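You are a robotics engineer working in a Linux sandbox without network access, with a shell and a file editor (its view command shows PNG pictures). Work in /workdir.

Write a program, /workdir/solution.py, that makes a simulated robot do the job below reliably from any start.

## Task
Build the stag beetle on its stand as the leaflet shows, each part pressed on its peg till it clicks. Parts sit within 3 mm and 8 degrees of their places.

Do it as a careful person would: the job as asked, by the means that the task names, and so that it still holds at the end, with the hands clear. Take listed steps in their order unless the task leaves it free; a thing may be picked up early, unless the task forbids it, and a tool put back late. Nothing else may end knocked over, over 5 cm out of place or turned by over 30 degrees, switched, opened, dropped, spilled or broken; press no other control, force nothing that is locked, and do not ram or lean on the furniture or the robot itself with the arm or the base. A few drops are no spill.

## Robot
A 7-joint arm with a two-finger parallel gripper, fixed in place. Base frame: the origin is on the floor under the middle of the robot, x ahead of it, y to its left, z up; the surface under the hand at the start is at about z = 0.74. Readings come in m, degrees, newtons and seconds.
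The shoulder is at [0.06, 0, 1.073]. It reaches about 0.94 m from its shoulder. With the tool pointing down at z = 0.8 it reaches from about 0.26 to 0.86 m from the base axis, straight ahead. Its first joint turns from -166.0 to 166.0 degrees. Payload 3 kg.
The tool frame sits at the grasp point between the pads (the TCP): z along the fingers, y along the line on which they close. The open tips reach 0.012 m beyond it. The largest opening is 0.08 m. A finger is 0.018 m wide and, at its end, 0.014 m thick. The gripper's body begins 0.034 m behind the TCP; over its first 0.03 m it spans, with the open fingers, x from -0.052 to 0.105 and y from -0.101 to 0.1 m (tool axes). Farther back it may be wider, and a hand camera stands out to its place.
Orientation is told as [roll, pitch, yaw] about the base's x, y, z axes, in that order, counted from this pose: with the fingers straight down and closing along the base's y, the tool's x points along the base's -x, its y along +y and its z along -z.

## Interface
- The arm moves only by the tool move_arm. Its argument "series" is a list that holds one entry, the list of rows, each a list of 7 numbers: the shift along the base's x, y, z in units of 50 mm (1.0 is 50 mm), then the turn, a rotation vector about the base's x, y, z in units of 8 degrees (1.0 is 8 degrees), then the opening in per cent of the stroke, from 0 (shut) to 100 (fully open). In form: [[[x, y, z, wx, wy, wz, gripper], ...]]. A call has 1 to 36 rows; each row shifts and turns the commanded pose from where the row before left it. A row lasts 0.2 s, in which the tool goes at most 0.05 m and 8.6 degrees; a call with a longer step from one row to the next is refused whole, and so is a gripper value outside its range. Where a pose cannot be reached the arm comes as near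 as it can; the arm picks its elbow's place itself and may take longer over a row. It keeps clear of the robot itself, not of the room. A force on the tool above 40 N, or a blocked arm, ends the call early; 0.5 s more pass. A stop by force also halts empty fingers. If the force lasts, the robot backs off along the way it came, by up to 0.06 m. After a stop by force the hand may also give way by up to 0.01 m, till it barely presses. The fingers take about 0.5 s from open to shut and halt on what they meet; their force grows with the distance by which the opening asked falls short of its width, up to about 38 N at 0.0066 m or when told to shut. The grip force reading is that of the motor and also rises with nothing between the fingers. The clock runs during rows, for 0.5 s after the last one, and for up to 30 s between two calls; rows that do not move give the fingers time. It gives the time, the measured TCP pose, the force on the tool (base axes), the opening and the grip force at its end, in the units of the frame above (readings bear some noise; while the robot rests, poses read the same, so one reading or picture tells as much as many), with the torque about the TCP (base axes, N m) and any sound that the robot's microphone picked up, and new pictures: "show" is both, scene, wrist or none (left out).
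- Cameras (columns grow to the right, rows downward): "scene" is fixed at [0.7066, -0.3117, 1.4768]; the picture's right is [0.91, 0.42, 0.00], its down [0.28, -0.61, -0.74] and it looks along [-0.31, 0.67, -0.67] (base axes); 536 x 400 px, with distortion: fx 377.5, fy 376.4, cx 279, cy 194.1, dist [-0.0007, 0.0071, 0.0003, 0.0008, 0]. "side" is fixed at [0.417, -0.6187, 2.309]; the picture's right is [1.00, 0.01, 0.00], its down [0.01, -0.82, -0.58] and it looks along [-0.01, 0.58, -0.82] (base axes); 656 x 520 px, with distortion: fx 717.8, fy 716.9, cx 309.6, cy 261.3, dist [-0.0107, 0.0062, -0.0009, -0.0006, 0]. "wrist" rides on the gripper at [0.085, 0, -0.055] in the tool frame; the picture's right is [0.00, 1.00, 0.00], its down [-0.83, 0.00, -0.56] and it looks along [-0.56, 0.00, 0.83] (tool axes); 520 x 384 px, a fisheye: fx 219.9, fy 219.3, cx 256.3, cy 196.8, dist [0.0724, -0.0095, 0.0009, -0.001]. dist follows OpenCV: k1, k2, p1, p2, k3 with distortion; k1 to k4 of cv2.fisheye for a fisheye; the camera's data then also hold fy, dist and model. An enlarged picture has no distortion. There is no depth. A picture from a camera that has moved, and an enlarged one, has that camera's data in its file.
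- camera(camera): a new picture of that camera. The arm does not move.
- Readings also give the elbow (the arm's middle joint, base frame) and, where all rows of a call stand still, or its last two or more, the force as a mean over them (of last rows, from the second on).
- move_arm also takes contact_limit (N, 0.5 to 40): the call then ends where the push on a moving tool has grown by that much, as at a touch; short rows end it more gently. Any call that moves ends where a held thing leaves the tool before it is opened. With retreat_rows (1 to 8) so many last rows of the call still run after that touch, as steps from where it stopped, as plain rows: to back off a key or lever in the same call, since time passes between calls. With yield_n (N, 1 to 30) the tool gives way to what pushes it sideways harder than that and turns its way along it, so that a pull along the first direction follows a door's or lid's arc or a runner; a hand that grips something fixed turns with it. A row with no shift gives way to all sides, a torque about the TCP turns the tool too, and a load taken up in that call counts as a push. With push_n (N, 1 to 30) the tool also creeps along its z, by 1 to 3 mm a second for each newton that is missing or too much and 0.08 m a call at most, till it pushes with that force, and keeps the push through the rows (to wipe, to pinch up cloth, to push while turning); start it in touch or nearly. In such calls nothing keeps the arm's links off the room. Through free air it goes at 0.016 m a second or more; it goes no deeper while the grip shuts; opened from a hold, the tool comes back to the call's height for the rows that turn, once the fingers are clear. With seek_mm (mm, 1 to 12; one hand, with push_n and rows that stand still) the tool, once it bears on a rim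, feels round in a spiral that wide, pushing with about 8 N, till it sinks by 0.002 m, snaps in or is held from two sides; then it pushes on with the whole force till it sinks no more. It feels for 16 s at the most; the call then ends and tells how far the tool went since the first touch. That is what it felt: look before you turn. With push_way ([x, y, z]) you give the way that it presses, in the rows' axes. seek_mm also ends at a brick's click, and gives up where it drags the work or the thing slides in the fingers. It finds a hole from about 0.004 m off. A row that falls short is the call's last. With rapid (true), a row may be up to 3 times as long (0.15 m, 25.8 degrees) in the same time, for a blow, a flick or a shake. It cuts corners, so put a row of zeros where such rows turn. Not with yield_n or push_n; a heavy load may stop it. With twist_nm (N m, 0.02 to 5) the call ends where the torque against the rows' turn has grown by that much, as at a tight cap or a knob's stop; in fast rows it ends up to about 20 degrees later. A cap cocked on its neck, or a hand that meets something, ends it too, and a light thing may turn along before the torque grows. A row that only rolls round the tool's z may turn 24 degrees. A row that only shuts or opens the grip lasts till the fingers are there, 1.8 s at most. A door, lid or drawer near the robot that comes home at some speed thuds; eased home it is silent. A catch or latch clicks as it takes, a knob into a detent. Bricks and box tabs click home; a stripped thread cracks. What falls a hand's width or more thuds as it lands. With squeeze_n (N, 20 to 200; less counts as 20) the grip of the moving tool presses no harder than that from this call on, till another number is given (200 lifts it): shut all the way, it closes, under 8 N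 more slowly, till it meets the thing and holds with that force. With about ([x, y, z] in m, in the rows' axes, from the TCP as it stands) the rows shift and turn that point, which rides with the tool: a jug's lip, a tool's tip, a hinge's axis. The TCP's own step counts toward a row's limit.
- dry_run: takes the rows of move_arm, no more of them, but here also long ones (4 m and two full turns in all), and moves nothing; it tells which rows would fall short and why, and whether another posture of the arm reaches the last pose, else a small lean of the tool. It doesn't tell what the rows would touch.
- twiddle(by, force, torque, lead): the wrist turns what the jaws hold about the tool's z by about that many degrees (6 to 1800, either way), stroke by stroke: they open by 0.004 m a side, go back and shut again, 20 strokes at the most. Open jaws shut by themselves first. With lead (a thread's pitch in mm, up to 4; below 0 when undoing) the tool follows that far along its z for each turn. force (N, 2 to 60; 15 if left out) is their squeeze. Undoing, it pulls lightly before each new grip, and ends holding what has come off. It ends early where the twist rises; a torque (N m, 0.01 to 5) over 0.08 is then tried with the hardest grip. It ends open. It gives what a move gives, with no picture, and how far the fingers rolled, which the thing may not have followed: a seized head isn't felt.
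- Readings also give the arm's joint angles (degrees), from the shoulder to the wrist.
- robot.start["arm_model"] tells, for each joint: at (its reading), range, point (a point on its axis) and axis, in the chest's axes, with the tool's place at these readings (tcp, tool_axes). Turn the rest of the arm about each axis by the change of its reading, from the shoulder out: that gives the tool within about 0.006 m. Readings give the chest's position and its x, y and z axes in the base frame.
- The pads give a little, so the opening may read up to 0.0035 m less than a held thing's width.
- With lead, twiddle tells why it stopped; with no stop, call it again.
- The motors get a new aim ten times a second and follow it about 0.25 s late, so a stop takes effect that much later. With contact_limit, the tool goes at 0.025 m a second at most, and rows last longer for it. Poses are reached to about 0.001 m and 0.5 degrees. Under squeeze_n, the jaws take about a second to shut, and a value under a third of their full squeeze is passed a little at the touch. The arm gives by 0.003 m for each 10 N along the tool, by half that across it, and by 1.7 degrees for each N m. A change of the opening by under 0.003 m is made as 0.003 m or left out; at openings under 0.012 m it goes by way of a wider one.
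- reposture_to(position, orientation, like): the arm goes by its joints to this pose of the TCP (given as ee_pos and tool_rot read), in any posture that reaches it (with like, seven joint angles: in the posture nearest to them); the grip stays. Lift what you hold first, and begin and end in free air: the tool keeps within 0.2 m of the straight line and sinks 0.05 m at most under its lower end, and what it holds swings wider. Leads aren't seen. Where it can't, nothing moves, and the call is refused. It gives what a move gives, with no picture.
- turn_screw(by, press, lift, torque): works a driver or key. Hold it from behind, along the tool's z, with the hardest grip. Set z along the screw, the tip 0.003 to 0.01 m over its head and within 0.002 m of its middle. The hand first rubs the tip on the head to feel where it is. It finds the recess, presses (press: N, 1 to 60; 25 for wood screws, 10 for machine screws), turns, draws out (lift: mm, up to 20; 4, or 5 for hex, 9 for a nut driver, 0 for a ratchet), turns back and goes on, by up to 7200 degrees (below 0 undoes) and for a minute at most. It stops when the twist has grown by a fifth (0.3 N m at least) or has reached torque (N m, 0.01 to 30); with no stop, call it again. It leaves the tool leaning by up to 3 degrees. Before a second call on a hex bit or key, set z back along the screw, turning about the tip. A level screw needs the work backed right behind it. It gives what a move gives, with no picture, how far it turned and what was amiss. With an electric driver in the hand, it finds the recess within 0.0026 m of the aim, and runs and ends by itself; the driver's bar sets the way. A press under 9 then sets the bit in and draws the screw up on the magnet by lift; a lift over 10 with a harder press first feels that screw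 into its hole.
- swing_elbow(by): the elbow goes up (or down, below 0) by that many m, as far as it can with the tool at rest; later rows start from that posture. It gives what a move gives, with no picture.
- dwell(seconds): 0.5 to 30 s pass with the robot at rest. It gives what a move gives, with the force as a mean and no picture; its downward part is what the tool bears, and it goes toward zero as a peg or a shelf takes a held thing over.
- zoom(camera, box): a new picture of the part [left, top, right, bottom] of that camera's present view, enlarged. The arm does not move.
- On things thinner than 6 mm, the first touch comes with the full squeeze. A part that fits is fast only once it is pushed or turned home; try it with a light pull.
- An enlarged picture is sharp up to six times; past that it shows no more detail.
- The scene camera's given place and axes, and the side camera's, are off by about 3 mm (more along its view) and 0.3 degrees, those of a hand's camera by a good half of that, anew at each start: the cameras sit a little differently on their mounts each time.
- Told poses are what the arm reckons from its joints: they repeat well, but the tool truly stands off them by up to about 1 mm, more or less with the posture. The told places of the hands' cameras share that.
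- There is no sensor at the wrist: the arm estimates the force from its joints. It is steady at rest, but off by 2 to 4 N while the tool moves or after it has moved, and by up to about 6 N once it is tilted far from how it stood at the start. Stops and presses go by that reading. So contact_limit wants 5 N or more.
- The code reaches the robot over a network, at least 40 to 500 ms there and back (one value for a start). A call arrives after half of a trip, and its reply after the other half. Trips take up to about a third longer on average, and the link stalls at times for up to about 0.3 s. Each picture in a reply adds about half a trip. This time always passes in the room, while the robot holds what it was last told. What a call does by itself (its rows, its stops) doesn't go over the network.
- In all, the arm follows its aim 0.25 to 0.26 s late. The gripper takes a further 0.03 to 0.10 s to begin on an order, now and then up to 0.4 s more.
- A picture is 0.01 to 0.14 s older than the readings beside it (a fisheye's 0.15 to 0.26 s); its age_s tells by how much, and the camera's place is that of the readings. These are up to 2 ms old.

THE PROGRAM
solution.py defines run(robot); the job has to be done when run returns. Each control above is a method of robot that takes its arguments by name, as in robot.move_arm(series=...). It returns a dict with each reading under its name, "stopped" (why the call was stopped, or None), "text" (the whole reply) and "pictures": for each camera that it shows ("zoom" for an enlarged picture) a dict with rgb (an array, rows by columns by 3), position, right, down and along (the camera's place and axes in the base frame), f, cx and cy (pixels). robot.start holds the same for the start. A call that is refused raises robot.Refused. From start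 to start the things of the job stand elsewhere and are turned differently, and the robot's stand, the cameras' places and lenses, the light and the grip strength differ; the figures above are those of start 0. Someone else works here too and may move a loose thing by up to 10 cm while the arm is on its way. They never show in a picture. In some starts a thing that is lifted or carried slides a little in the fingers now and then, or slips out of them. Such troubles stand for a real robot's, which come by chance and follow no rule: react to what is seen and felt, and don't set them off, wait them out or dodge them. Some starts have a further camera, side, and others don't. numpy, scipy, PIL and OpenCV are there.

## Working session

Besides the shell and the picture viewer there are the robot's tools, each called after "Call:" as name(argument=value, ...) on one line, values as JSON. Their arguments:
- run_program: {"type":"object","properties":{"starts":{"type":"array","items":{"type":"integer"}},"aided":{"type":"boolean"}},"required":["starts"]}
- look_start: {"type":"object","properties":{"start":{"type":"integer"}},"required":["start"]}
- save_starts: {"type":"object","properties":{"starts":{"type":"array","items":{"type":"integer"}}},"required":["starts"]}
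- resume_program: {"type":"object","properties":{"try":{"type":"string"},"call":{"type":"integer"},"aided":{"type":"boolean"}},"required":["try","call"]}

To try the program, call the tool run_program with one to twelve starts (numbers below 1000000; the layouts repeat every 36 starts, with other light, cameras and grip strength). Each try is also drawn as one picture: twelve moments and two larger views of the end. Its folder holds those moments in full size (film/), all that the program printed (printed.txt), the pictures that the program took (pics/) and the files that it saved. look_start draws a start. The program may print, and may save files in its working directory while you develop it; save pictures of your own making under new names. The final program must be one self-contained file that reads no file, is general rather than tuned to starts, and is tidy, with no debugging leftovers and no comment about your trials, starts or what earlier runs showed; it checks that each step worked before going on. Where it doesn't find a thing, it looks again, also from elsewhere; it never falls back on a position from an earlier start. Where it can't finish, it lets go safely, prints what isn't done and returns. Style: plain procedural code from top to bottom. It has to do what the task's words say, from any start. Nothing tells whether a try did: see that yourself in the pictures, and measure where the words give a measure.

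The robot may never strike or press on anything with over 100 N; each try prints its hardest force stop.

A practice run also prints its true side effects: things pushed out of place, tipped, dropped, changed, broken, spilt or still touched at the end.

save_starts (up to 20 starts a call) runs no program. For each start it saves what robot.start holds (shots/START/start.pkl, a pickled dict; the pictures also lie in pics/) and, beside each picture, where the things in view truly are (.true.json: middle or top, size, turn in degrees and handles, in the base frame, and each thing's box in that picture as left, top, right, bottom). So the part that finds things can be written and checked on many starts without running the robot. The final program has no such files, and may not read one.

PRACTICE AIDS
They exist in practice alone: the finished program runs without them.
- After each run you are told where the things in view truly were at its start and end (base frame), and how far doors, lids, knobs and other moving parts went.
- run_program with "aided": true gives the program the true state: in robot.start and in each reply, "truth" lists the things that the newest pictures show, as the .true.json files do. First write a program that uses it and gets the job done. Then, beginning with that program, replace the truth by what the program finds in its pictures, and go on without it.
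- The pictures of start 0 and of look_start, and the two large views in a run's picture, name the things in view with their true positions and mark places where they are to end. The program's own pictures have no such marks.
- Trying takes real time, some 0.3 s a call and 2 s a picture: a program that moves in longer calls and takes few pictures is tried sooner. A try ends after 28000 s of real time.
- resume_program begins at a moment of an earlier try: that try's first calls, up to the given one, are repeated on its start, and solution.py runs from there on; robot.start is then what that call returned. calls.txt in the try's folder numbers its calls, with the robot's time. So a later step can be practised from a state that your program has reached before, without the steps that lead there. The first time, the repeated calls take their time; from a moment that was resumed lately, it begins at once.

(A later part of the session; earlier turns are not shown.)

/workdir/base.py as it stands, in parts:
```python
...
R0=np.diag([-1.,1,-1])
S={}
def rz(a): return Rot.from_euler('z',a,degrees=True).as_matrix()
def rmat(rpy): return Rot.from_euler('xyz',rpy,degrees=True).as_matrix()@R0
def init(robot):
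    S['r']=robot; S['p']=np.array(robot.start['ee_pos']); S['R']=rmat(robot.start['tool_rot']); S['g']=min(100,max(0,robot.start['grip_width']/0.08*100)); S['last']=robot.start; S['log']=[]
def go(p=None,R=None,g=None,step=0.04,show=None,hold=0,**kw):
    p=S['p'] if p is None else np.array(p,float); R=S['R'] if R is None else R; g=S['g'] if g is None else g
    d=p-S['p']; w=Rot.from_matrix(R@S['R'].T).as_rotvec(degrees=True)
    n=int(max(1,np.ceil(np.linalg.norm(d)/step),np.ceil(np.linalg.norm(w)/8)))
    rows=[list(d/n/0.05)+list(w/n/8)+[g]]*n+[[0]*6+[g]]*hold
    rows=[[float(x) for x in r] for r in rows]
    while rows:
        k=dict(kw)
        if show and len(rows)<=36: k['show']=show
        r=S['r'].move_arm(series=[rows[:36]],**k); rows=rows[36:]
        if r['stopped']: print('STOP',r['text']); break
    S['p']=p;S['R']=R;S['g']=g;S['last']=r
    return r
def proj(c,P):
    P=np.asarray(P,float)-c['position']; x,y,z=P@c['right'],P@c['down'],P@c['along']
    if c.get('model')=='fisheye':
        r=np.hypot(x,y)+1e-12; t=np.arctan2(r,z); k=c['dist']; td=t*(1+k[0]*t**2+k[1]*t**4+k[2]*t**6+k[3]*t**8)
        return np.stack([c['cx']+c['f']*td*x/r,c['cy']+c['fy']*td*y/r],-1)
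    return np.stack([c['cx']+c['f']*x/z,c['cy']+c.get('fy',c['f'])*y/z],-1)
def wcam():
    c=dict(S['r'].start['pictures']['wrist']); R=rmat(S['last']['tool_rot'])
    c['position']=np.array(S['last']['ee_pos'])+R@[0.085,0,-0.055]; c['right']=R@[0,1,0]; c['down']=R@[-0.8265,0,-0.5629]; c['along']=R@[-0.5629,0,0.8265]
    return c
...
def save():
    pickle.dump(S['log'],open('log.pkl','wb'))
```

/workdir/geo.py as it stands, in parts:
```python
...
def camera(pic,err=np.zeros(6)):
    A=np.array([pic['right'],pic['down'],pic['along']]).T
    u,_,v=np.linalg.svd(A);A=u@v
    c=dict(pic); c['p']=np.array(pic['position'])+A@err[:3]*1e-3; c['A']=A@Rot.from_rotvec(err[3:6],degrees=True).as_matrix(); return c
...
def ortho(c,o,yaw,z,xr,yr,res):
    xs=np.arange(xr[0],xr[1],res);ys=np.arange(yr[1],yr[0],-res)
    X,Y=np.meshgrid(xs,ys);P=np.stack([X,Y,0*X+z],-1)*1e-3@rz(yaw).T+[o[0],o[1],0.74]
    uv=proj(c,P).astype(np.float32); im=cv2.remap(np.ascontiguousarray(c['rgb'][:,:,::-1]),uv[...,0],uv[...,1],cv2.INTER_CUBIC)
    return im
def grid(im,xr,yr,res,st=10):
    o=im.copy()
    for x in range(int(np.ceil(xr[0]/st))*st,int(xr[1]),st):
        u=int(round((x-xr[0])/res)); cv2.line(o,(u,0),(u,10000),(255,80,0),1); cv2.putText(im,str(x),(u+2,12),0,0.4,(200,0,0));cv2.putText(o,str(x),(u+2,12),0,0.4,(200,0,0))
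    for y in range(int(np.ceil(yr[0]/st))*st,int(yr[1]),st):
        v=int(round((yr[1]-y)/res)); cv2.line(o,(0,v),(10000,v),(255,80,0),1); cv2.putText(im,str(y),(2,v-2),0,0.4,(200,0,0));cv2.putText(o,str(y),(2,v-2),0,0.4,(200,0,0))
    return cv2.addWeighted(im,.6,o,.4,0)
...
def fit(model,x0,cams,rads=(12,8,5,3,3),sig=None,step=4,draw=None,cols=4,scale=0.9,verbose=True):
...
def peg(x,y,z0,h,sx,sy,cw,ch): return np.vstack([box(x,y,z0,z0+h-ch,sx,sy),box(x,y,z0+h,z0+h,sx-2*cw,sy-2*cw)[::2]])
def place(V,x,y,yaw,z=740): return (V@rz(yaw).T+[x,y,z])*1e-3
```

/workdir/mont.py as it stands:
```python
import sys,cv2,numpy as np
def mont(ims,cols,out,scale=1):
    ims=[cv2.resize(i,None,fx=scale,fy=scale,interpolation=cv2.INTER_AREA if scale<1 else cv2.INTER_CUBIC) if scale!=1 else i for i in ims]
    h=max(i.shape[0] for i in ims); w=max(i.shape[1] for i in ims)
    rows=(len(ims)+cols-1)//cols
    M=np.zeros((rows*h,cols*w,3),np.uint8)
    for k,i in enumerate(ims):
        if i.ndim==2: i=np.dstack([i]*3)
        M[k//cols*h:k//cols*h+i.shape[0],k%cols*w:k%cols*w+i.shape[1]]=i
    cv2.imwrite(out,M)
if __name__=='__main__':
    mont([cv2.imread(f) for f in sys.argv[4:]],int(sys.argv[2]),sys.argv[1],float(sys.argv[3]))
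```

View /workdir/v/a.png

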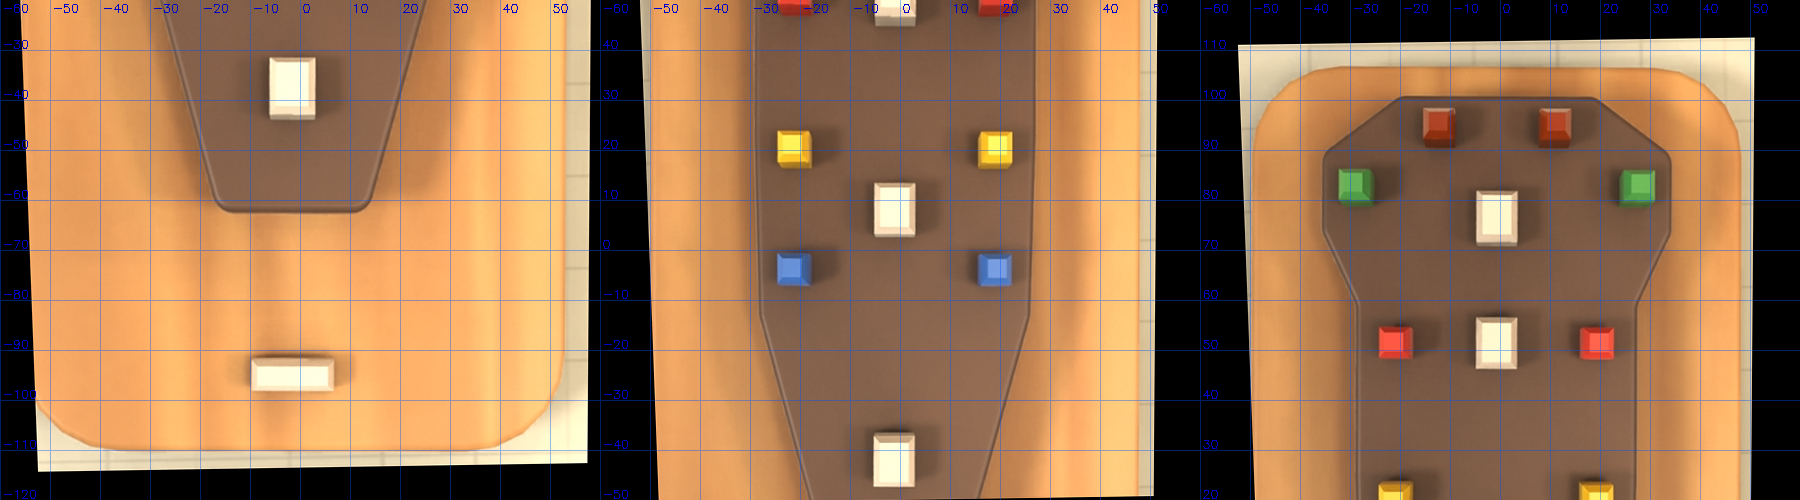

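```bash
cd /workdir; cat > f_stand.py <<'E'
from geo import *
L=pickle.load(open('runs/007_start7/log.pkl','rb'))
pics=[l[1]['pictures']['zoom'] for l in L[:12]]
cams=[camera(p) for p in pics]
P=dict(ex=0,ey=0,ez=0,rx=0,ry=0,rz=0,X=507,Y=123,yaw=-91,bx=20,by=-4,yx=20,yy=20,rx_=20,ry_=52,gx=28,gy=83,jx=11.5,jy=95,w1=-42,w2=8,w3=52,w4=77,n=-95,z0=36,h=9,s=6.5,cw=1.3,ch=2.5,wx=8,wy=10.5,wh=9,wcw=1.3,wch=2.5,nx=16,ny=6,nz=14,nh=7)
K=list(P)
def model(x,i):
    p=dict(zip(K,x)); V=[]
    for a,b in (('bx','by'),('yx','yy'),('rx_','ry_'),('gx','gy'),('jx','jy')):
        for s in(-1,1): V.append(peg(s*p[a],p[b],p['z0'],p['h'],p['s'],p['s'],p['cw'],p['ch']))
    for w in ('w1','w2','w3','w4'): V.append(peg(0,p[w],p['z0'],p['wh'],p['wx'],p['wy'],p['wcw'],p['wch']))
    V.append(peg(0,p['n'],p['nz'],p['nh'],p['nx'],p['ny'],p['wcw'],p['wch']))
    return camera(pics[i],x[:6]),[place(v,p['X'],p['Y'],p['yaw']) for v in V],[1]*len(V)
sig=[2,2,2,.2,.2,.2]+[5]*(len(K)-6); sig[K.index('w2')]=0.01
x=fit(model,list(P.values()),cams,rads=(14,10,8,5,3,3,2),sig=sig,draw='v/a.png',scale=0.75,step=3)
print({k:round(float(v),2) for k,v in zip(K,x)})
E
time python3 f_stand.py
```

```text
14 4505 0.626
10 4845 0.445
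8 4854 0.424
5 4586 0.381
3 3957 0.307
3 3931 0.285
2 3140 0.181
{'ex': -0.58, 'ey': -0.77, 'ez': 1.52, 'rx': 0.16, 'ry': -0.09, 'rz': 0.02, 'X': 506.19, 'Y': 122.06, 'yaw': -91.17, 'bx': 19.94, 'by': -4.0, 'yx': 20.03, 'yy': 20.03, 'rx_': 20.06, 'ry_': 51.07, 'gx': 28.06, 'gy': 82.11, 'jx': 11.55, 'jy': 94.12, 'w1': -42.0, 'w2': 8.0, 'w3': 51.06, 'w4': 76.08, 'n': -94.96, 'z0': 36.49, 'h': 9.09, 's': 6.06, 'cw': 1.23, 'ch': 2.07, 'wx': 8.11, 'wy': 10.08, 'wh': 7.96, 'wcw': 1.12, 'wch': 1.91, 'nx': 16.4, 'ny': 6.12, 'nz': 18.84, 'nh': 6.38}
real	0m5.122s
user	0m7.348s
sys	0m0.112s
```

```bash
cd /workdir; cat > ex1.py <<'E'
def view(P,yaw,pitch,dist,half,tag,g=None):
    R=rz(yaw)@Rot.from_euler('y',34.25-pitch,degrees=True).as_matrix()@R0
    al=R@[-0.5629,0,0.8265]
    p=np.array(P)-al*dist-R@[0.085,0,-0.055]
    go(p,R,hold=2)
    r=S['r'].zoom(camera='wrist',box=[256-half,197-half,256+half,197+half]); S['log'].append((tag,r,S['last']))
def run(robot):
    init(robot)
    T={t['name']:t for t in robot.start['truth']}
    st=T['beetle stand']; c=np.array(st['centre']); a=st['yaw']+90
    F=rz(a)
    for yaw in (0,60,-60):
        view(c+F@[0,0,0.015],a+yaw,34,0.2,70,'stand')
    for dx in (-0.06,0.06):
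        view(c+F@[dx,0,0.015],a,5,0.2,70,'stand')
    for n in ['beetle abdomen','name plate','neck shield','left wing','left wing case','left jaw','beetle head','beetle thorax']:
        c=np.array(T[n]['centre']); half=int(max(44,max(T[n]['size'])*1.25/0.2*220/2))
        d=(F.T@(c-st['centre']))[0]
        print(n,d)
        if d>0.08 and n!='left wing': continue
        view(c,a,5 if d<0.05 else 25,0.2,half,n)
        for y in (0,50,-50): view(c,a+y,55,0.24,half,n)
        if d<0.02:
            for y in (90,-90): view(c,a+y,34,0.2,half,n)
        go(S['p']+[0,0,0.03],rz(a)@R0)
    save()
E
cat base.py ex1.py > solution.py; python3 - <<'E'
import pickle,json,numpy as np,glob,os
for s in range(36):
    T={}
    for f in glob.glob(f'shots/{s}/pics/*.true.json'):
        for t in json.load(open(f))['things']: T[t['name']]=t
    st=T['beetle stand']
    a=np.radians(st['yaw']);R=np.array([[np.cos(a),np.sin(a)],[-np.sin(a),np.cos(a)]])
    print(s,' '.join('%4d,%4d'%tuple(1000*R@(np.array(T[n]['centre'][:2])-st['centre'][:2])) for n in ['beetle abdomen','name plate','neck shield','left wing case','left jaw','beetle head','beetle thorax']))
E
```

```text
0  357, -29  409, 101  323, 247 -415,  70 -295, 115 -442, -79 -349, -65
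1  394, -34  429,-120  310, 189 -299, 194 -365, -36 -471, -69 -393, 183
2  309, 240  380,  94  261,  36 -365, 187 -236,  58 -398,  56 -400, -86
3  401, -11  453,-105  414, 149 -322, 165 -197, 114 -386, -12 -436, 159
4  443,  -5  368,   6  404,  99 -397, 152 -245,  46 -417,  13 -425, -56
5  400,-147  359, -68  420,   5 -286, 200 -221,  28 -332, 107 -375, -62
6  275, 122  244, 276  337, -37 -288, 157 -420, 203 -400,  90 -404, -45
7  368, -31  394,-113  317, 120 -324, 119 -289, 206 -390, -37 -384,-139
8  397,  30  383, -67  356, 121 -282, 176 -377,  66 -452, -79 -362, -63
9  265,  66  349, -19  423, -39 -429,  95 -239,  15 -405,  -4 -367, -89
10  370,  58  410, -11  386, 229 -429, 153 -300,-133 -416,  64 -397,-104
11  380,  12  282, -93  337, 138 -399, -10 -235,  15 -319, 179 -391,-130
12  404,   9  429, -66  271,-133 -313, 203 -348, -72 -411, 114 -445,  -3
13  404, -98  303,  23  302, 143 -313, 198 -219,  88 -486, -20 -391, -17
14  364,-127  436,-122  298, 167 -298, 125 -224,   7 -387,   0 -363,-113
15  393, -26  350,-112  342,  89 -406,  35 -242,  10 -438,-119 -351,-139
16  395, -56  403,-158  420,  49 -316,  56 -205, -32 -368, -69 -328,-150
17  391,  65  389, -39  394, 182 -346, 174 -400,  62 -419,-119 -351,-100
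18  365, 195  377,-122  414, 106 -298, 135 -399, -96 -401, 164 -386, -17
19  318,  57  446, -19  313, 149 -303, 168 -210,  55 -379,  69 -374,-103
20  335,-106  409, -60  378,  52 -300, 225 -441, 190 -373, -92 -371,  18
21  435, -62  434,-133  349, 112 -327, 172 -262,-151 -396,-124 -360, -16
22  358,   7  453, -38  339, 100 -358, 149 -230, 104 -444, 104 -339, -99
23  419,  64  430, -72  363, 226 -286, 262 -341, 167 -346,  69 -420,  30
24  369, -65  450, -95  397,  50 -415, 105 -205,-227 -335,-131 -428,-211
25  402, -48  455, -81  389,  33 -294, 165 -246, 249 -409, 217 -349, -52
26  366,  75  368, -27  404, 185 -347, 209 -240,  53 -420,  25 -400, -85
27  397,  30  417,-104  397, 190 -408, 179 -376,  70 -297, 223 -445, -89
28  417,-118  430, 108  339, -25 -301, 225 -206,  59 -287, 151 -367, -39
29  409,  50  356, -55  446, -82 -297, 179 -218,   1 -408,  86 -363,-107
30  406, -58  435,-136  415,  85 -295, 168 -371,  10 -136,  51 -468, -54
31  360,   6  420,  -1  306,  84 -306, 218 -392, 110 -337,-126 -354, -54
32  385, -44  449, -95  442, 149 -307, 168 -215,  30 -398,   0 -356,-104
33  431, -62  293,-105  299, 214 -343, 216 -200,  96 -368, 112 -358, -22
34  318, 223  388,  90  447, -29 -294, 232 -272, 134 -409, 174 -373, -47
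35  336,  -9  393, -94  279, 212 -443, 122 -315, 180 -500, -67 -380,  -3
```

Call:
run_program(starts=[16], aided=true)

```text
start 16: the program ran to its end; ended at 174 s after 102 calls; force stops 0; side effects: none; picture: runs/008_start16/film.png
truly, at the start (base frame, m): beetle stand middle [0.388, 0.51, 0.762], turned -49.0 degrees; beetle abdomen middle [0.605, 0.174, 0.751], turned 163.0 degrees; beetle thorax middle [0.059, 0.659, 0.759], turned -39.0 degrees; neck shield middle [0.701, 0.225, 0.754], turned 17.0 degrees; beetle head middle [0.094, 0.743, 0.752], turned -75.0 degrees; name plate middle [0.533, 0.101, 0.747], turned -48.0 degrees; left front leg middle [0.28, 0.58, 0.746], turned -37.0 degrees; left middle leg middle [0.146, 0.572, 0.746], turned -55.0 degrees; left hind leg middle [0.187, 0.506, 0.746], turned -75.0 degrees; left jaw middle [0.229, 0.644, 0.746], turned -52.0 degrees; left feeler middle [0.174, 0.681, 0.746], turned -72.0 degrees; left wing middle [0.344, 0.673, 0.745], turned -41.0 degrees; left wing case middle [0.223, 0.786, 0.748], turned 120.0 degrees; right front leg middle [0.503, 0.381, 0.746], turned -52.0 degrees; right middle leg middle [0.471, 0.224, 0.746], turned -22.0 degrees; right hind leg middle [0.405, 0.295, 0.746], turned -9.0 degrees
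truly, at the end (base frame, m): beetle stand middle [0.388, 0.51, 0.762], turned -49.0 degrees; beetle abdomen middle [0.605, 0.174, 0.751], turned 163.0 degrees; beetle thorax middle [0.059, 0.659, 0.759], turned -39.0 degrees; neck shield middle [0.701, 0.225, 0.754], turned 17.0 degrees; beetle head middle [0.094, 0.743, 0.752], turned -75.0 degrees; name plate middle [0.533, 0.101, 0.747], turned -48.0 degrees; left front leg middle [0.28, 0.58, 0.746], turned -37.0 degrees; left middle leg middle [0.146, 0.572, 0.746], turned -55.0 degrees; left hind leg middle [0.187, 0.506, 0.746], turned -75.0 degrees; left jaw middle [0.229, 0.644, 0.746], turned -52.0 degrees; left feeler middle [0.174, 0.681, 0.746], turned -72.0 degrees; left wing middle [0.344, 0.673, 0.745], turned -41.0 degrees; left wing case middle [0.223, 0.786, 0.748], turned 120.0 degrees; right front leg middle [0.503, 0.381, 0.746], turned -52.0 degrees; right middle leg middle [0.471, 0.224, 0.746], turned -22.0 degrees; right hind leg middle [0.405, 0.295, 0.746], turned -9.0 degrees
STOP t: 16.4
ee_pos: [0.4356, 0.5499, 0.8878]
tool_rot: [0.2, 29.1, 40.9]
wrist_force: [1.3, 2.3, -2.5]
torque: [-0.1, 0.2, -0.05]
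grip_width: 0.08
grasp_force: 0.0
joint angles: [42.9, 54.7, 18.2, 61.3, -6.7, 93.8, 17.7]
elbow: [0.2651, 0.2249, 1.192]
joints allow a turn about the tool's z of: [110.0, -240.0]
the wrist leant on something, up to 101 N
chest position: [-0.0, -0.0, 1.0731]
chest axes: [[1.0, 0.0, 0.0], [0.0, 1.0, 0.0], [0.0, 0.0, 1.0]]
hardest press of base, trunk or arm so far: 44 N
stops so far: 1
stopped in row 4: the arm was blocked; the commanded pose is now the measured one
beetle abdomen -0.05666385483246892
name plate -0.1588952537248155
neck shield 0.049247275347433034
left wing 0.07373040019565069
left wing case 0.05654521126462261
left jaw -0.03208691337069279
beetle head -0.06902286283070683
beetle thorax -0.15054665657370642
```

```bash
cd /workdir; cat > cal.py <<'E'
from geo import *
def stand_pegs():
    V=[]
    for a,b in ((20,-4),(20,20),(20,51),(28,82),(11.5,94)):
        for s in(-1,1): V.append(peg(s*a,b,36,9,6,6,1.2,2))
    for w in (-42,8,51,76): V.append(peg(0,w,36,8,8,10,1.2,2))
    V.append(peg(0,-95,18,6.5,16,6,1.2,2))
    return V
def calib(run):
    L=pickle.load(open(run+'/log.pkl','rb'))
    pics=[l[1]['pictures']['zoom'] for l in L if l[0]=='stand']
    T={t['name']:t for t in L[0][1]['truth']}
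    for l in L:
        for t in l[1]['truth']: T[t['name']]=t
    st=T['beetle stand']; V=stand_pegs()
    def model(x,i): return camera(pics[i],x[:6]),[place(v,x[6],x[7],x[8],x[9]) for v in V],[1]*len(V)
    x=fit(model,[0]*6+[st['centre'][0]*1e3,st['centre'][1]*1e3,st['yaw'],740],[camera(p) for p in pics],rads=(14,10,8,5,3,3,2),sig=[2,2,2,.2,.2,.2,5,5,5,2],step=3,verbose=False)
    print(x.round(2),st)
    return L,T,x
E
python3 - <<'E'
from cal import *
import glob
for run in ('runs/007_start7',sorted(glob.glob('runs/*_start16'))[-1]):
    L,T,x=calib(run); pickle.dump((L,T,x),open('cal%s.pkl'%run.split('start')[1],'wb'))
print([l[0] for l in L])
ims=[l[1]['pictures']['zoom']['rgb'][:,:,::-1] for l in L if l[0] in ('beetle abdomen','neck shield','beetle head','beetle thorax')]
mont(ims,6,'v/a.png',0.6)
E
```

```text
[-6.4000e-01 -1.0600e+00  1.7200e+00  9.0000e-02 -7.0000e-02 -1.0000e-02
  5.0622e+02  1.2211e+02 -9.1170e+01  7.4049e+02] {'name': 'beetle stand', 'centre': [0.507, 0.122, 0.762], 'size': [0.11, 0.225, 0.045], 'yaw': -91.0, 'tilt': 0, 'foot_top_z': [0.74, 0.785]}
[-2.4000e-01  3.6000e-01 -7.1000e-01  5.0000e-02 -1.0000e-02 -6.0000e-02
  3.8665e+02  5.0964e+02 -4.9170e+01  7.4100e+02] {'name': 'beetle stand', 'centre': [0.388, 0.51, 0.762], 'size': [0.11, 0.225, 0.045], 'yaw': -49.0, 'tilt': 0, 'foot_top_z': [0.74, 0.785]}
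['stand', 'stand', 'stand', 'stand', 'stand', 'beetle abdomen', 'beetle abdomen', 'beetle abdomen', 'beetle abdomen', 'beetle abdomen', 'beetle abdomen', 'name plate', 'name plate', 'name plate', 'name plate', 'name plate', 'name plate', 'neck shield', 'neck shield', 'neck shield', 'neck shield', 'left wing', 'left wing', 'left wing', 'left wing', 'left wing case', 'left wing case', 'left wing case', 'left wing case', 'left jaw', 'left jaw', 'left jaw', 'left jaw', 'left jaw', 'left jaw', 'beetle head', 'beetle head', 'beetle head', 'beetle head', 'beetle head', 'beetle head', 'beetle thorax', 'beetle thorax', 'beetle thorax', 'beetle thorax', 'beetle thorax', 'beetle thorax']
```

View /workdir/v/a.png

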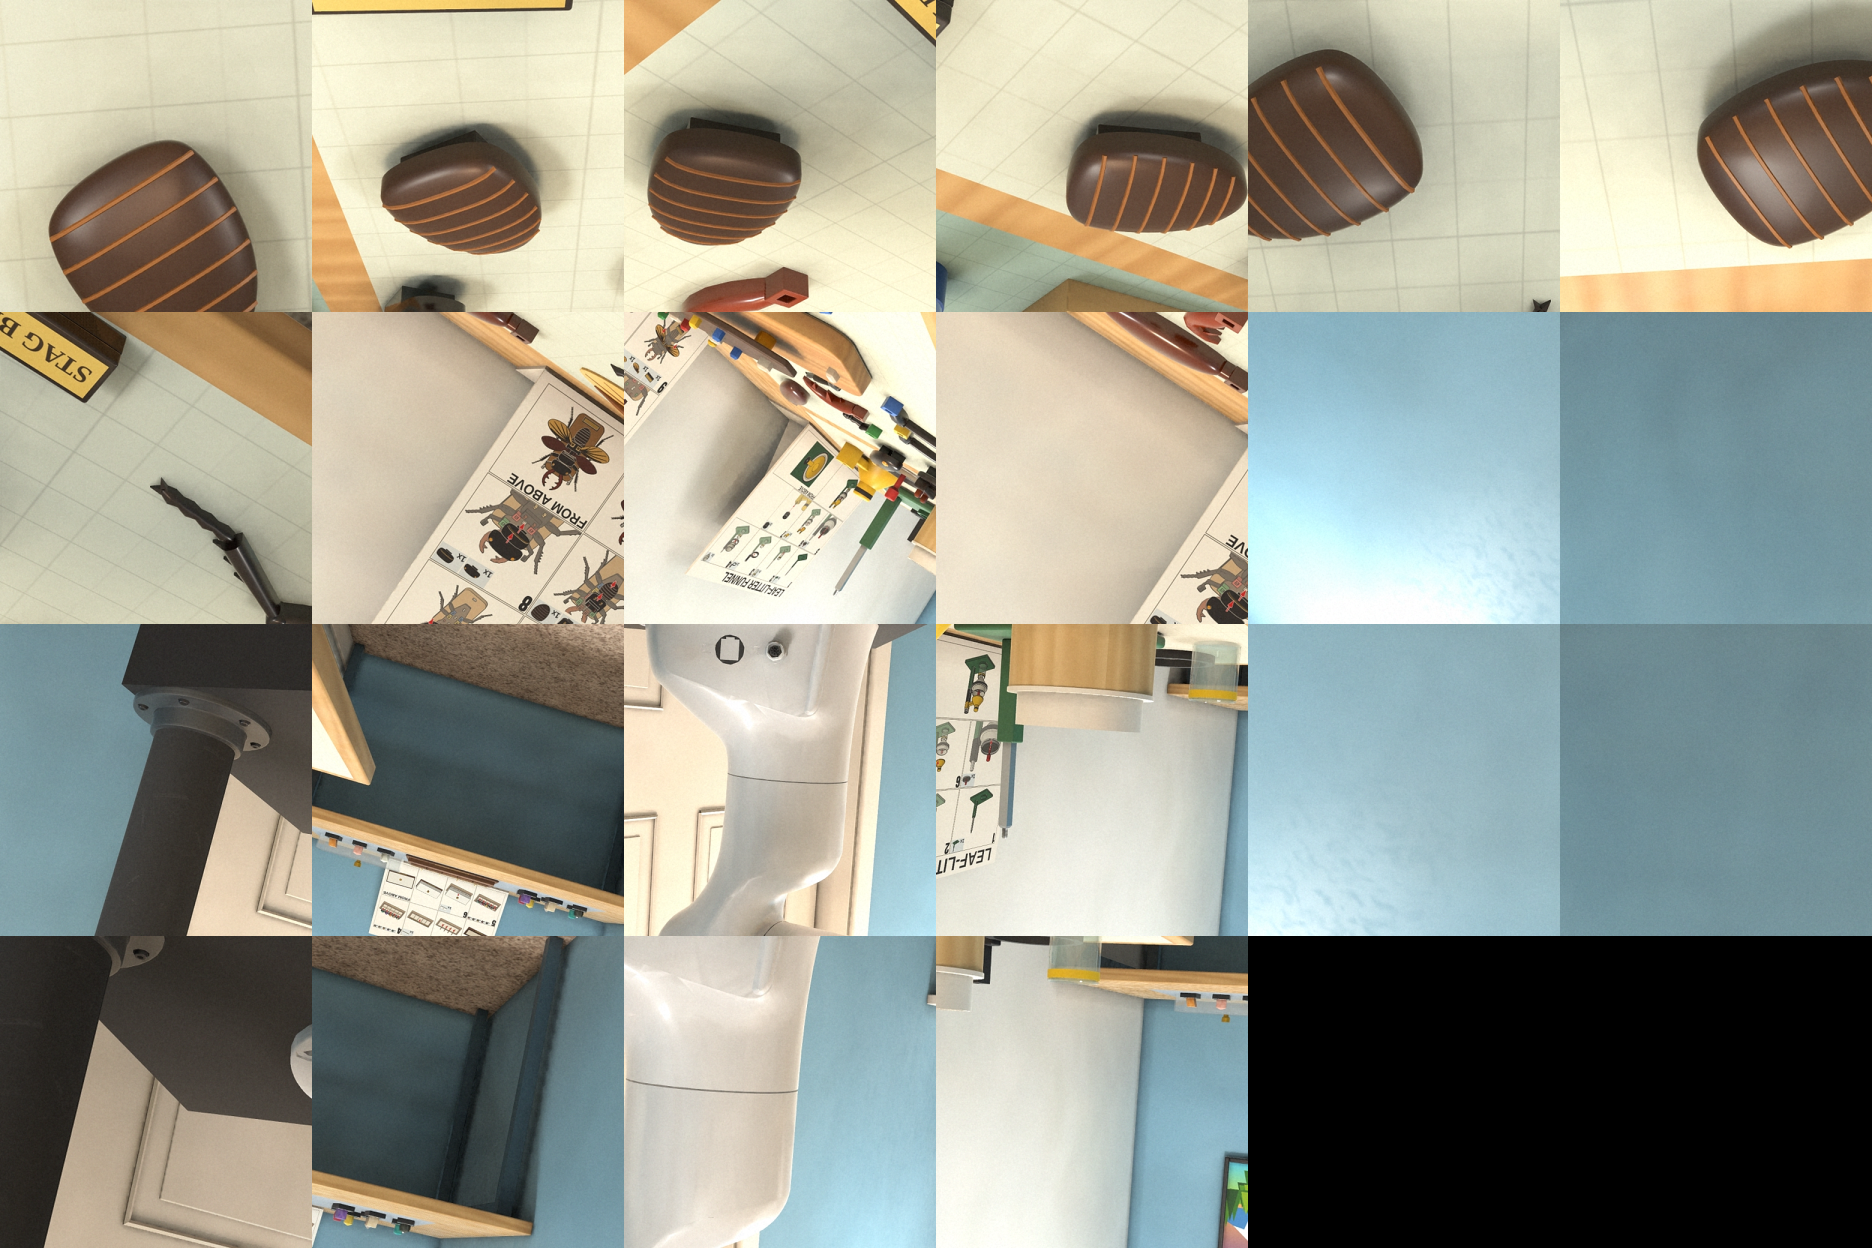

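```bash
cd /workdir; cat > tru.py <<'E'
import json,glob,pickle
def truth(s):
    T={}
    for f in glob.glob(f'shots/{s}/pics/*.true.json'):
        for t in json.load(open(f))['things']: T[t['name']]=t
    return T
def start(s): return pickle.load(open(f'shots/{s}/start.pkl','rb'))
E
python3 - <<'E'
from geo import *
from tru import *
ims=[]
for s in (7,9,12,24,27,32,25,23):
    T=truth(s);d=start(s);st=T['beetle stand'];yaw=round(st['yaw']/45)*45
    c=camera(d['pictures']['side']); xr=(-750,750);yr=(-300,400)
    im=grid(ortho(c,st['centre'],yaw,0,xr,yr,1.7),xr,yr,1.7,100); cv2.putText(im,str(s),(20,50),0,1,(0,0,255),2); ims.append(im)
mont(ims,2,'v/a.png')
E
```

```text
(no output)
```

View /workdir/v/a.png

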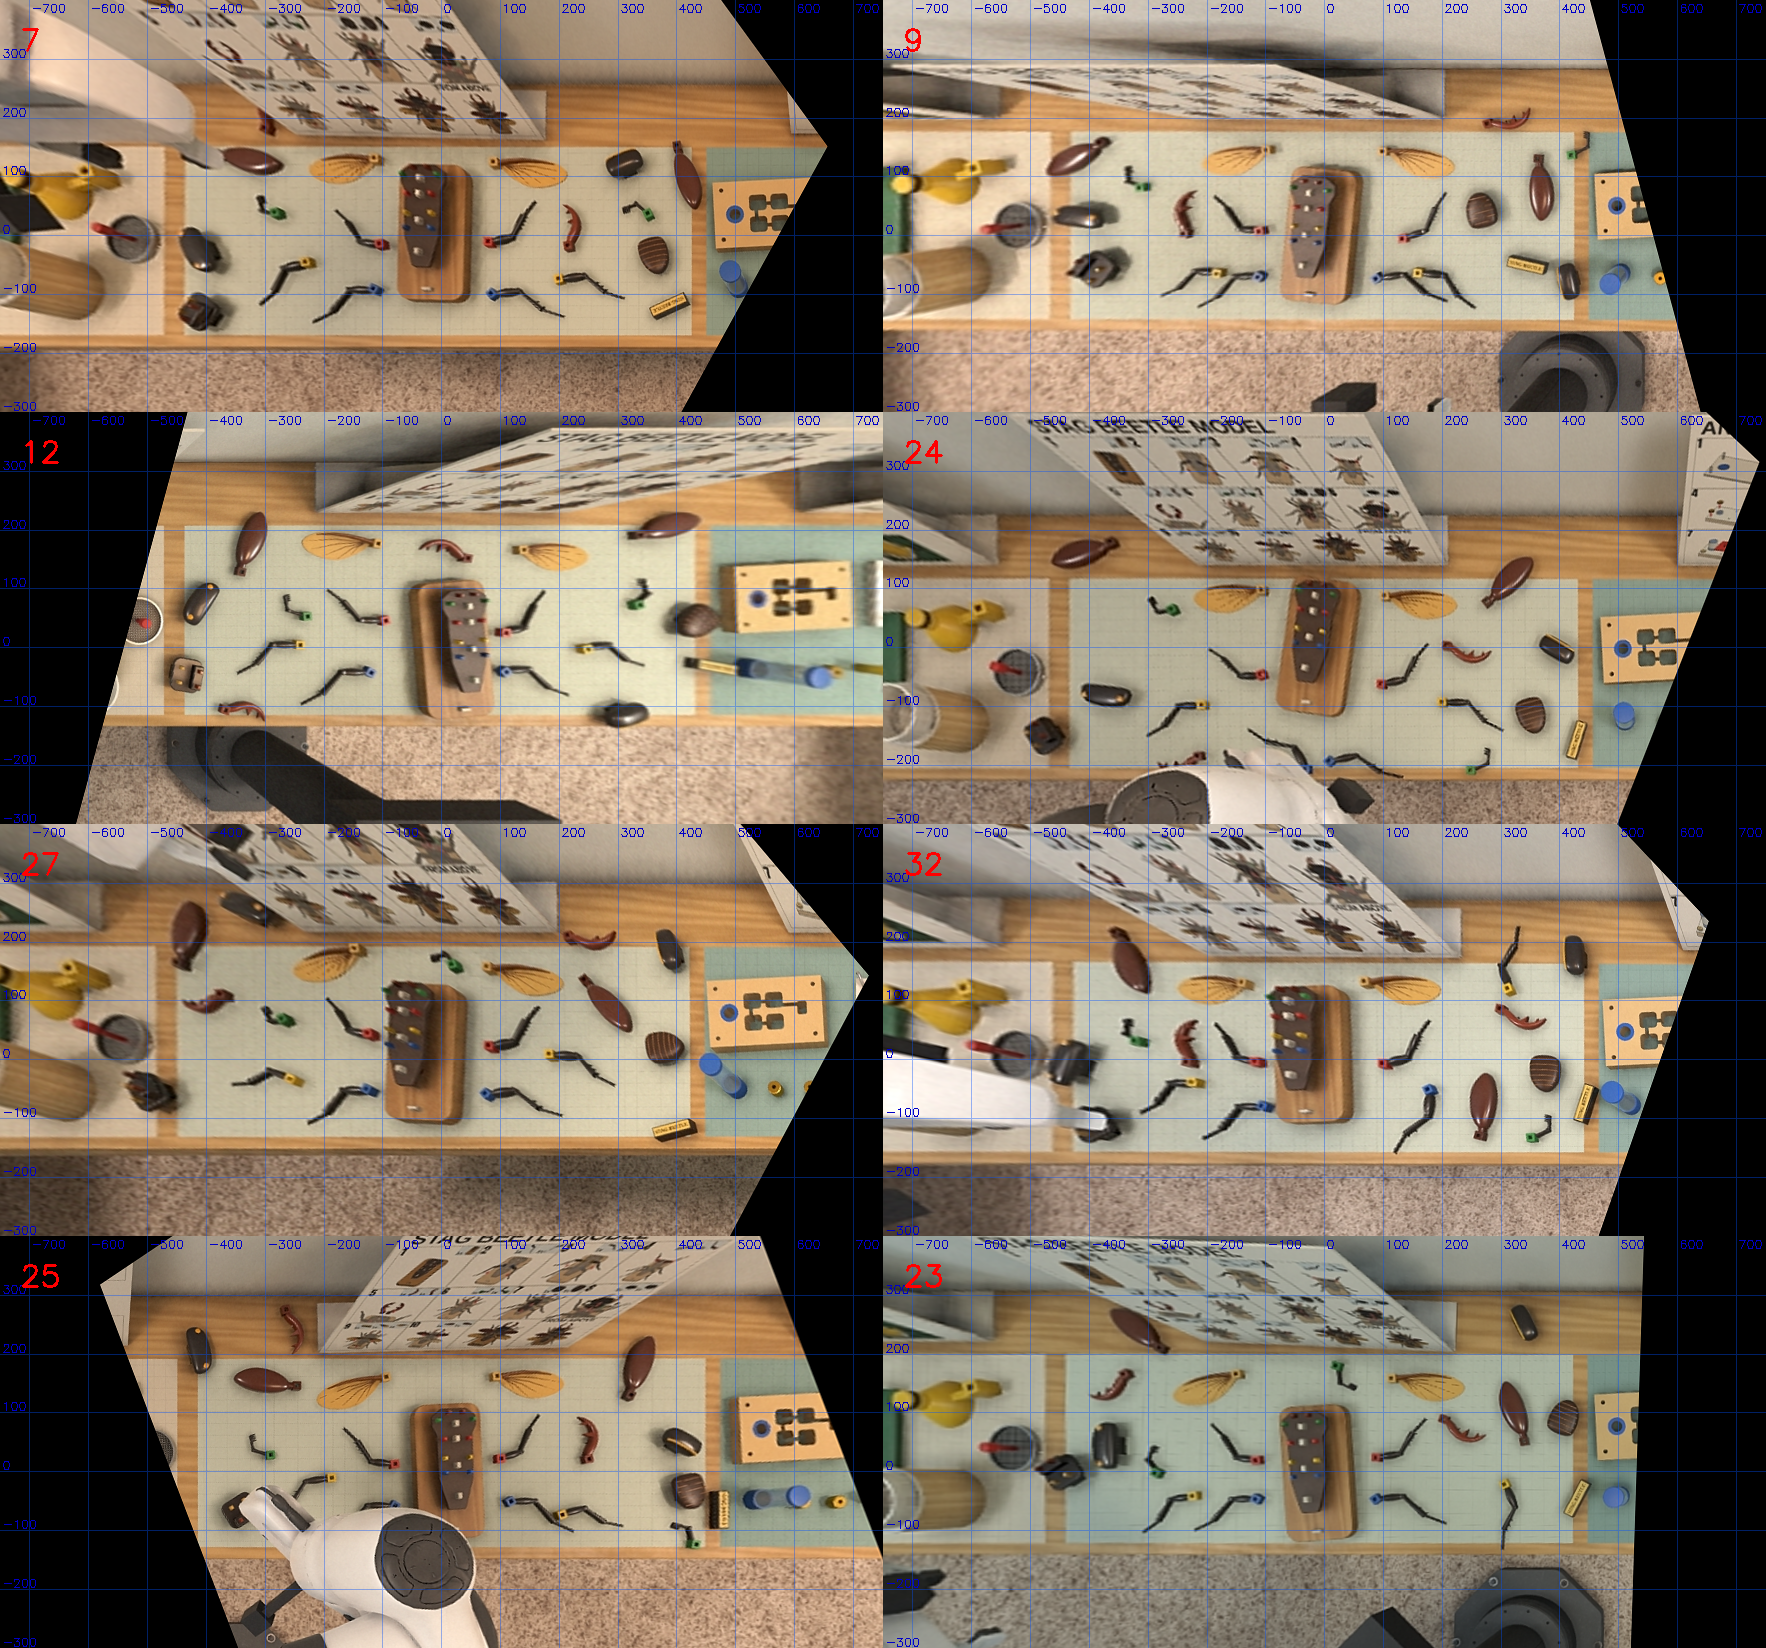

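```bash
cd /workdir; python3 - <<'E'
s=open('base.py').read()
s=s.replace("    d=p-S['p']; w=Rot.from_matrix(R@S['R'].T).as_rotvec(degrees=True)","    d=p-np.array(S['last']['ee_pos']); w=Rot.from_matrix(R@rmat(S['last']['tool_rot']).T).as_rotvec(degrees=True)")
s+='''
def view(P,yaw,pitch,dist,half,tag):
    R=rz(yaw)@Rot.from_euler('y',34.25-pitch,degrees=True).as_matrix()@R0
    al=R@[-0.5629,0,0.8265]
    p=np.array(P)-al*dist-R@[0.085,0,-0.055]
    go(p,R,hold=2)
    r=S['r'].zoom(camera='wrist',box=[256-half,197-half,256+half,197+half]); S['log'].append((tag,r,S['last']))
def scene_zoom(P,half,tag,cam='scene'):
    u,v=proj(S['r'].start['pictures'][cam],P)
    r=S['r'].zoom(camera=cam,box=[int(u-half),int(v-half),int(u+half),int(v+half)]); S['log'].append((tag,r,S['last'])); return r
'''
open('base.py','w').write(s)
E
cat > ex1.py <<'E'
def run(robot):
    init(robot)
    T={t['name']:t for t in robot.start['truth']}
    st=T['beetle stand']; c=np.array(st['centre']); a=st['yaw']+90
    F=rz(a)
    for yaw in (0,60,-60):
        view(c+F@[0,0,0.015],a+yaw,34,0.2,70,'stand')
    view(c+F@[-0.06,0,0.015],a,5,0.2,70,'stand')
    for n in ['beetle head','beetle thorax','beetle abdomen','neck shield']:
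        c=np.array(T[n]['centre']); half=44
        d=(F.T@(c-st['centre']))[0]
        view(c,a,5 if d<0.05 else 25,0.2,half,n)
        for y in (0,50,-50): view(c,a+y,60,0.24,half,n)
        if d<0.02:
            for y in (90,-90): view(c,a+y,34,0.2,half,n)
        go(S['p']+[0,0,0.03],rz(a)@R0)
    view([0.54,-0.1,0.745],0,5,0.2,50,'right jaw')
    view([0.54,-0.1,0.745],0,40,0.2,50,'right jaw')
    view([0.54,-0.1,0.745],70,40,0.2,50,'right jaw')
    for y in (-0.3,0.12,0.5):
        go([0.42,y,1.05],R0,hold=2); r=robot.zoom(camera='wrist',box=[106,47,406,347]); S['log'].append(('room',r,S['last']))
    p=np.array([0.45,0.35,0.9])
    for yaw,g in ((0,100),(-60,30),(30,30),(-150,0)):
        go(p,rz(yaw)@R0,g=g,hold=4); scene_zoom(p+[0,0,0.02],36,'hand'); scene_zoom(p+[0,0,0.12],130,'hand')
        r=robot.zoom(camera='wrist',box=[196,210,316,330]); S['log'].append(('fing',r,S['last']))
    print(robot.dry_run(series=[[[10,0,0,0,0,0,0]]]))
    save()
E
cat base.py ex1.py > solution.py
```

```text
(no output)
```

Call:
run_program(starts=[7], aided=true)

```text
start 7: the program ran to its end; ended at 101 s after 85 calls; force stops 0; side effects: none; picture: runs/009_start7/film.png
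truly, at the start (base frame, m): beetle stand middle [0.507, 0.122, 0.762], turned -91.0 degrees; beetle abdomen middle [0.469, -0.246, 0.751], turned -75.0 degrees; beetle thorax middle [0.374, 0.509, 0.759], turned 143.0 degrees; neck shield middle [0.622, -0.198, 0.754], turned 113.0 degrees; beetle head middle [0.476, 0.513, 0.752], turned 27.0 degrees; name plate middle [0.387, -0.27, 0.747], turned 114.0 degrees; left front leg middle [0.518, 0.253, 0.746], turned -82.0 degrees; left middle leg middle [0.429, 0.379, 0.746], turned -80.0 degrees; left hind leg middle [0.39, 0.275, 0.746], turned -120.0 degrees; left jaw middle [0.719, 0.408, 0.746], turned -104.0 degrees; left feeler middle [0.556, 0.406, 0.746], turned -78.0 degrees; left wing middle [0.621, 0.281, 0.745], turned -93.0 degrees; left wing case middle [0.632, 0.444, 0.748], turned 87.0 degrees; right front leg middle [0.527, 0.0, 0.746], turned -90.0 degrees; right middle leg middle [0.42, -0.133, 0.746], turned -77.0 degrees; right hind leg middle [0.39, -0.025, 0.746], turned -51.0 degrees
truly, at the end (base frame, m): beetle stand middle [0.507, 0.122, 0.762], turned -91.0 degrees; beetle abdomen middle [0.469, -0.246, 0.751], turned -75.0 degrees; beetle thorax middle [0.374, 0.509, 0.759], turned 143.0 degrees; neck shield middle [0.622, -0.198, 0.754], turned 113.0 degrees; beetle head middle [0.476, 0.513, 0.752], turned 27.0 degrees; name plate middle [0.387, -0.27, 0.747], turned 114.0 degrees; left front leg middle [0.518, 0.253, 0.746], turned -82.0 degrees; left middle leg middle [0.429, 0.379, 0.746], turned -80.0 degrees; left hind leg middle [0.39, 0.275, 0.746], turned -120.0 degrees; left jaw middle [0.719, 0.408, 0.746], turned -104.0 degrees; left feeler middle [0.556, 0.406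, 0.746], turned -78.0 degrees; left wing middle [0.621, 0.281, 0.745], turned -93.0 degrees; left wing case middle [0.632, 0.444, 0.748], turned 87.0 degrees; right front leg middle [0.527, 0.0, 0.746], turned -90.0 degrees; right middle leg middle [0.42, -0.133, 0.746], turned -77.0 degrees; right hind leg middle [0.39, -0.025, 0.746], turned -51.0 degrees
e last pose from here)', 'would fall short': 'row 1 (row 1: the arm is stretched; short by 0.166 m and 0.0 degrees; no clear posture reaches the last pose from here)', 'truth': [{'name': 'beetle stand', 'centre': [0.507, 0.122, 0.762], 'size': [0.11, 0.225, 0.045], 'yaw': -91.0, 'tilt': 0, 'foot_top_z': [0.74, 0.785]}, {'name': 'beetle abdomen', 'centre': [0.469, -0.246, 0.751], 'size': [0.048, 0.059, 0.022], 'yaw': -75.0, 'tilt': 0, 'foot_top_z': [0.74, 0.762]}, {'name': 'beetle thorax', 'centre': [0.374, 0.509, 0.759], 'size': [0.056, 0.048, 0.039], 'yaw': 143.0, 'tilt': 0, 'foot_top_z': [0.74, 0.779]}, {'name': 'neck shield', 'centre': [0.622, -0.198, 0.754], 'size': [0.061, 0.031, 0.027], 'yaw': 113.0, 'tilt': 0, 'foot_top_z': [0.74, 0.767]}, {'name': 'beetle head', 'centre': [0.476, 0.513, 0.752], 'size': [0.078, 0.036, 0.024], 'yaw': 27.0, 'tilt': 0, 'foot_top_z': [0.74, 0.764]}, {'name': 'name plate', 'centre': [0.387, -0.27, 0.747], 'size': [0.064, 0.018, 0.015], 'yaw': 114.0, 'tilt': 0, 'foot_top_z': [0.74, 0.755]}, {'name': 'left front leg', 'centre': [0.518, 0.253, 0.746], 'size': [0.08, 0.079, 0.012], 'yaw': -82.0, 'tilt': 0, 'foot_top_z': [0.74, 0.752]}, {'name': 'left middle leg', 'centre': [0.429, 0.379, 0.746], 'size': [0.104, 0.06, 0.012], 'yaw': -80.0, 'tilt': 0, 'foot_top_z': [0.74, 0.752]}, {'name': 'left hind leg', 'centre': [0.39, 0.275, 0.746], 'size': [0.076, 0.108, 0.012], 'yaw': -120.0, 'tilt':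 0, 'foot_top_z': [0.74, 0.752]}, {'name': 'left jaw', 'centre': [0.719, 0.408, 0.746], 'size': [0.03, 0.081, 0.012], 'yaw': -104.0, 'tilt': 0, 'foot_top_z': [0.74, 0.752]}, {'name': 'left feeler', 'centre': [0.556, 0.406, 0.746], 'size': [0.039, 0.046, 0.011], 'yaw': -78.0, 'tilt': 0, 'foot_top_z': [0.74, 0.751]}, {'name': 'left wing', 'centre': [0.621, 0.281, 0.745], 'size': [0.125, 0.049, 0.011], 'yaw': -93.0, 'tilt': 0, 'foot_top_z': [0.74, 0.751]}, {'name': 'left wing case', 'centre': [0.632, 0.444, 0.748], 'size': [0.112, 0.041, 0.016], 'yaw': 87.0, 'tilt': 0, 'foot_top_z': [0.74, 0.756]}, {'name': 'right front leg', 'centre': [0.527, 0.0, 0.746], 'size': [0.08, 0.079, 0.012], 'yaw': -90.0, 'tilt': 0, 'foot_top_z': [0.74, 0.752]}, {'name': 'right middle leg', 'centre': [0.42, -0.133, 0.746], 'size': [0.104, 0.06, 0.012], 'yaw': -77.0, 'tilt': 0, 'foot_top_z': [0.74, 0.752]}, {'name': 'right hind leg', 'centre': [0.39, -0.025, 0.746], 'size': [0.076, 0.108, 0.012], 'yaw': -51.0, 'tilt': 0, 'foot_top_z': [0.74, 0.752]}], 'pictures': {}}
```

```bash
cd /workdir; python3 - <<'E'
from cal import *
import glob
L,T,x=calib(sorted(glob.glob('runs/*_start7'))[-1]); pickle.dump((L,T,x),open('cal7b.pkl','wb'))
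ims=[l[1]['pictures']['zoom']['rgb'][:,:,::-1] for l in L if l[0] in ('beetle abdomen','neck shield','beetle head','beetle thorax')]
mont(ims,6,'v/a.png',0.55)
ims=[l[1]['pictures']['zoom']['rgb'][:,:,::-1] for l in L if l[0] in ('hand','fing')]
mont(ims[0::3]+ims[1::3]+ims[2::3],4,'v/b.png',0.75)
E
```

```text
[-8.7000e-01 -5.7000e-01  1.3100e+00  1.2000e-01 -1.0000e-02  5.0000e-02
  5.0624e+02  1.2205e+02 -9.1170e+01  7.4087e+02] {'name': 'beetle stand', 'centre': [0.507, 0.122, 0.762], 'size': [0.11, 0.225, 0.045], 'yaw': -91.0, 'tilt': 0, 'foot_top_z': [0.74, 0.785]}
```

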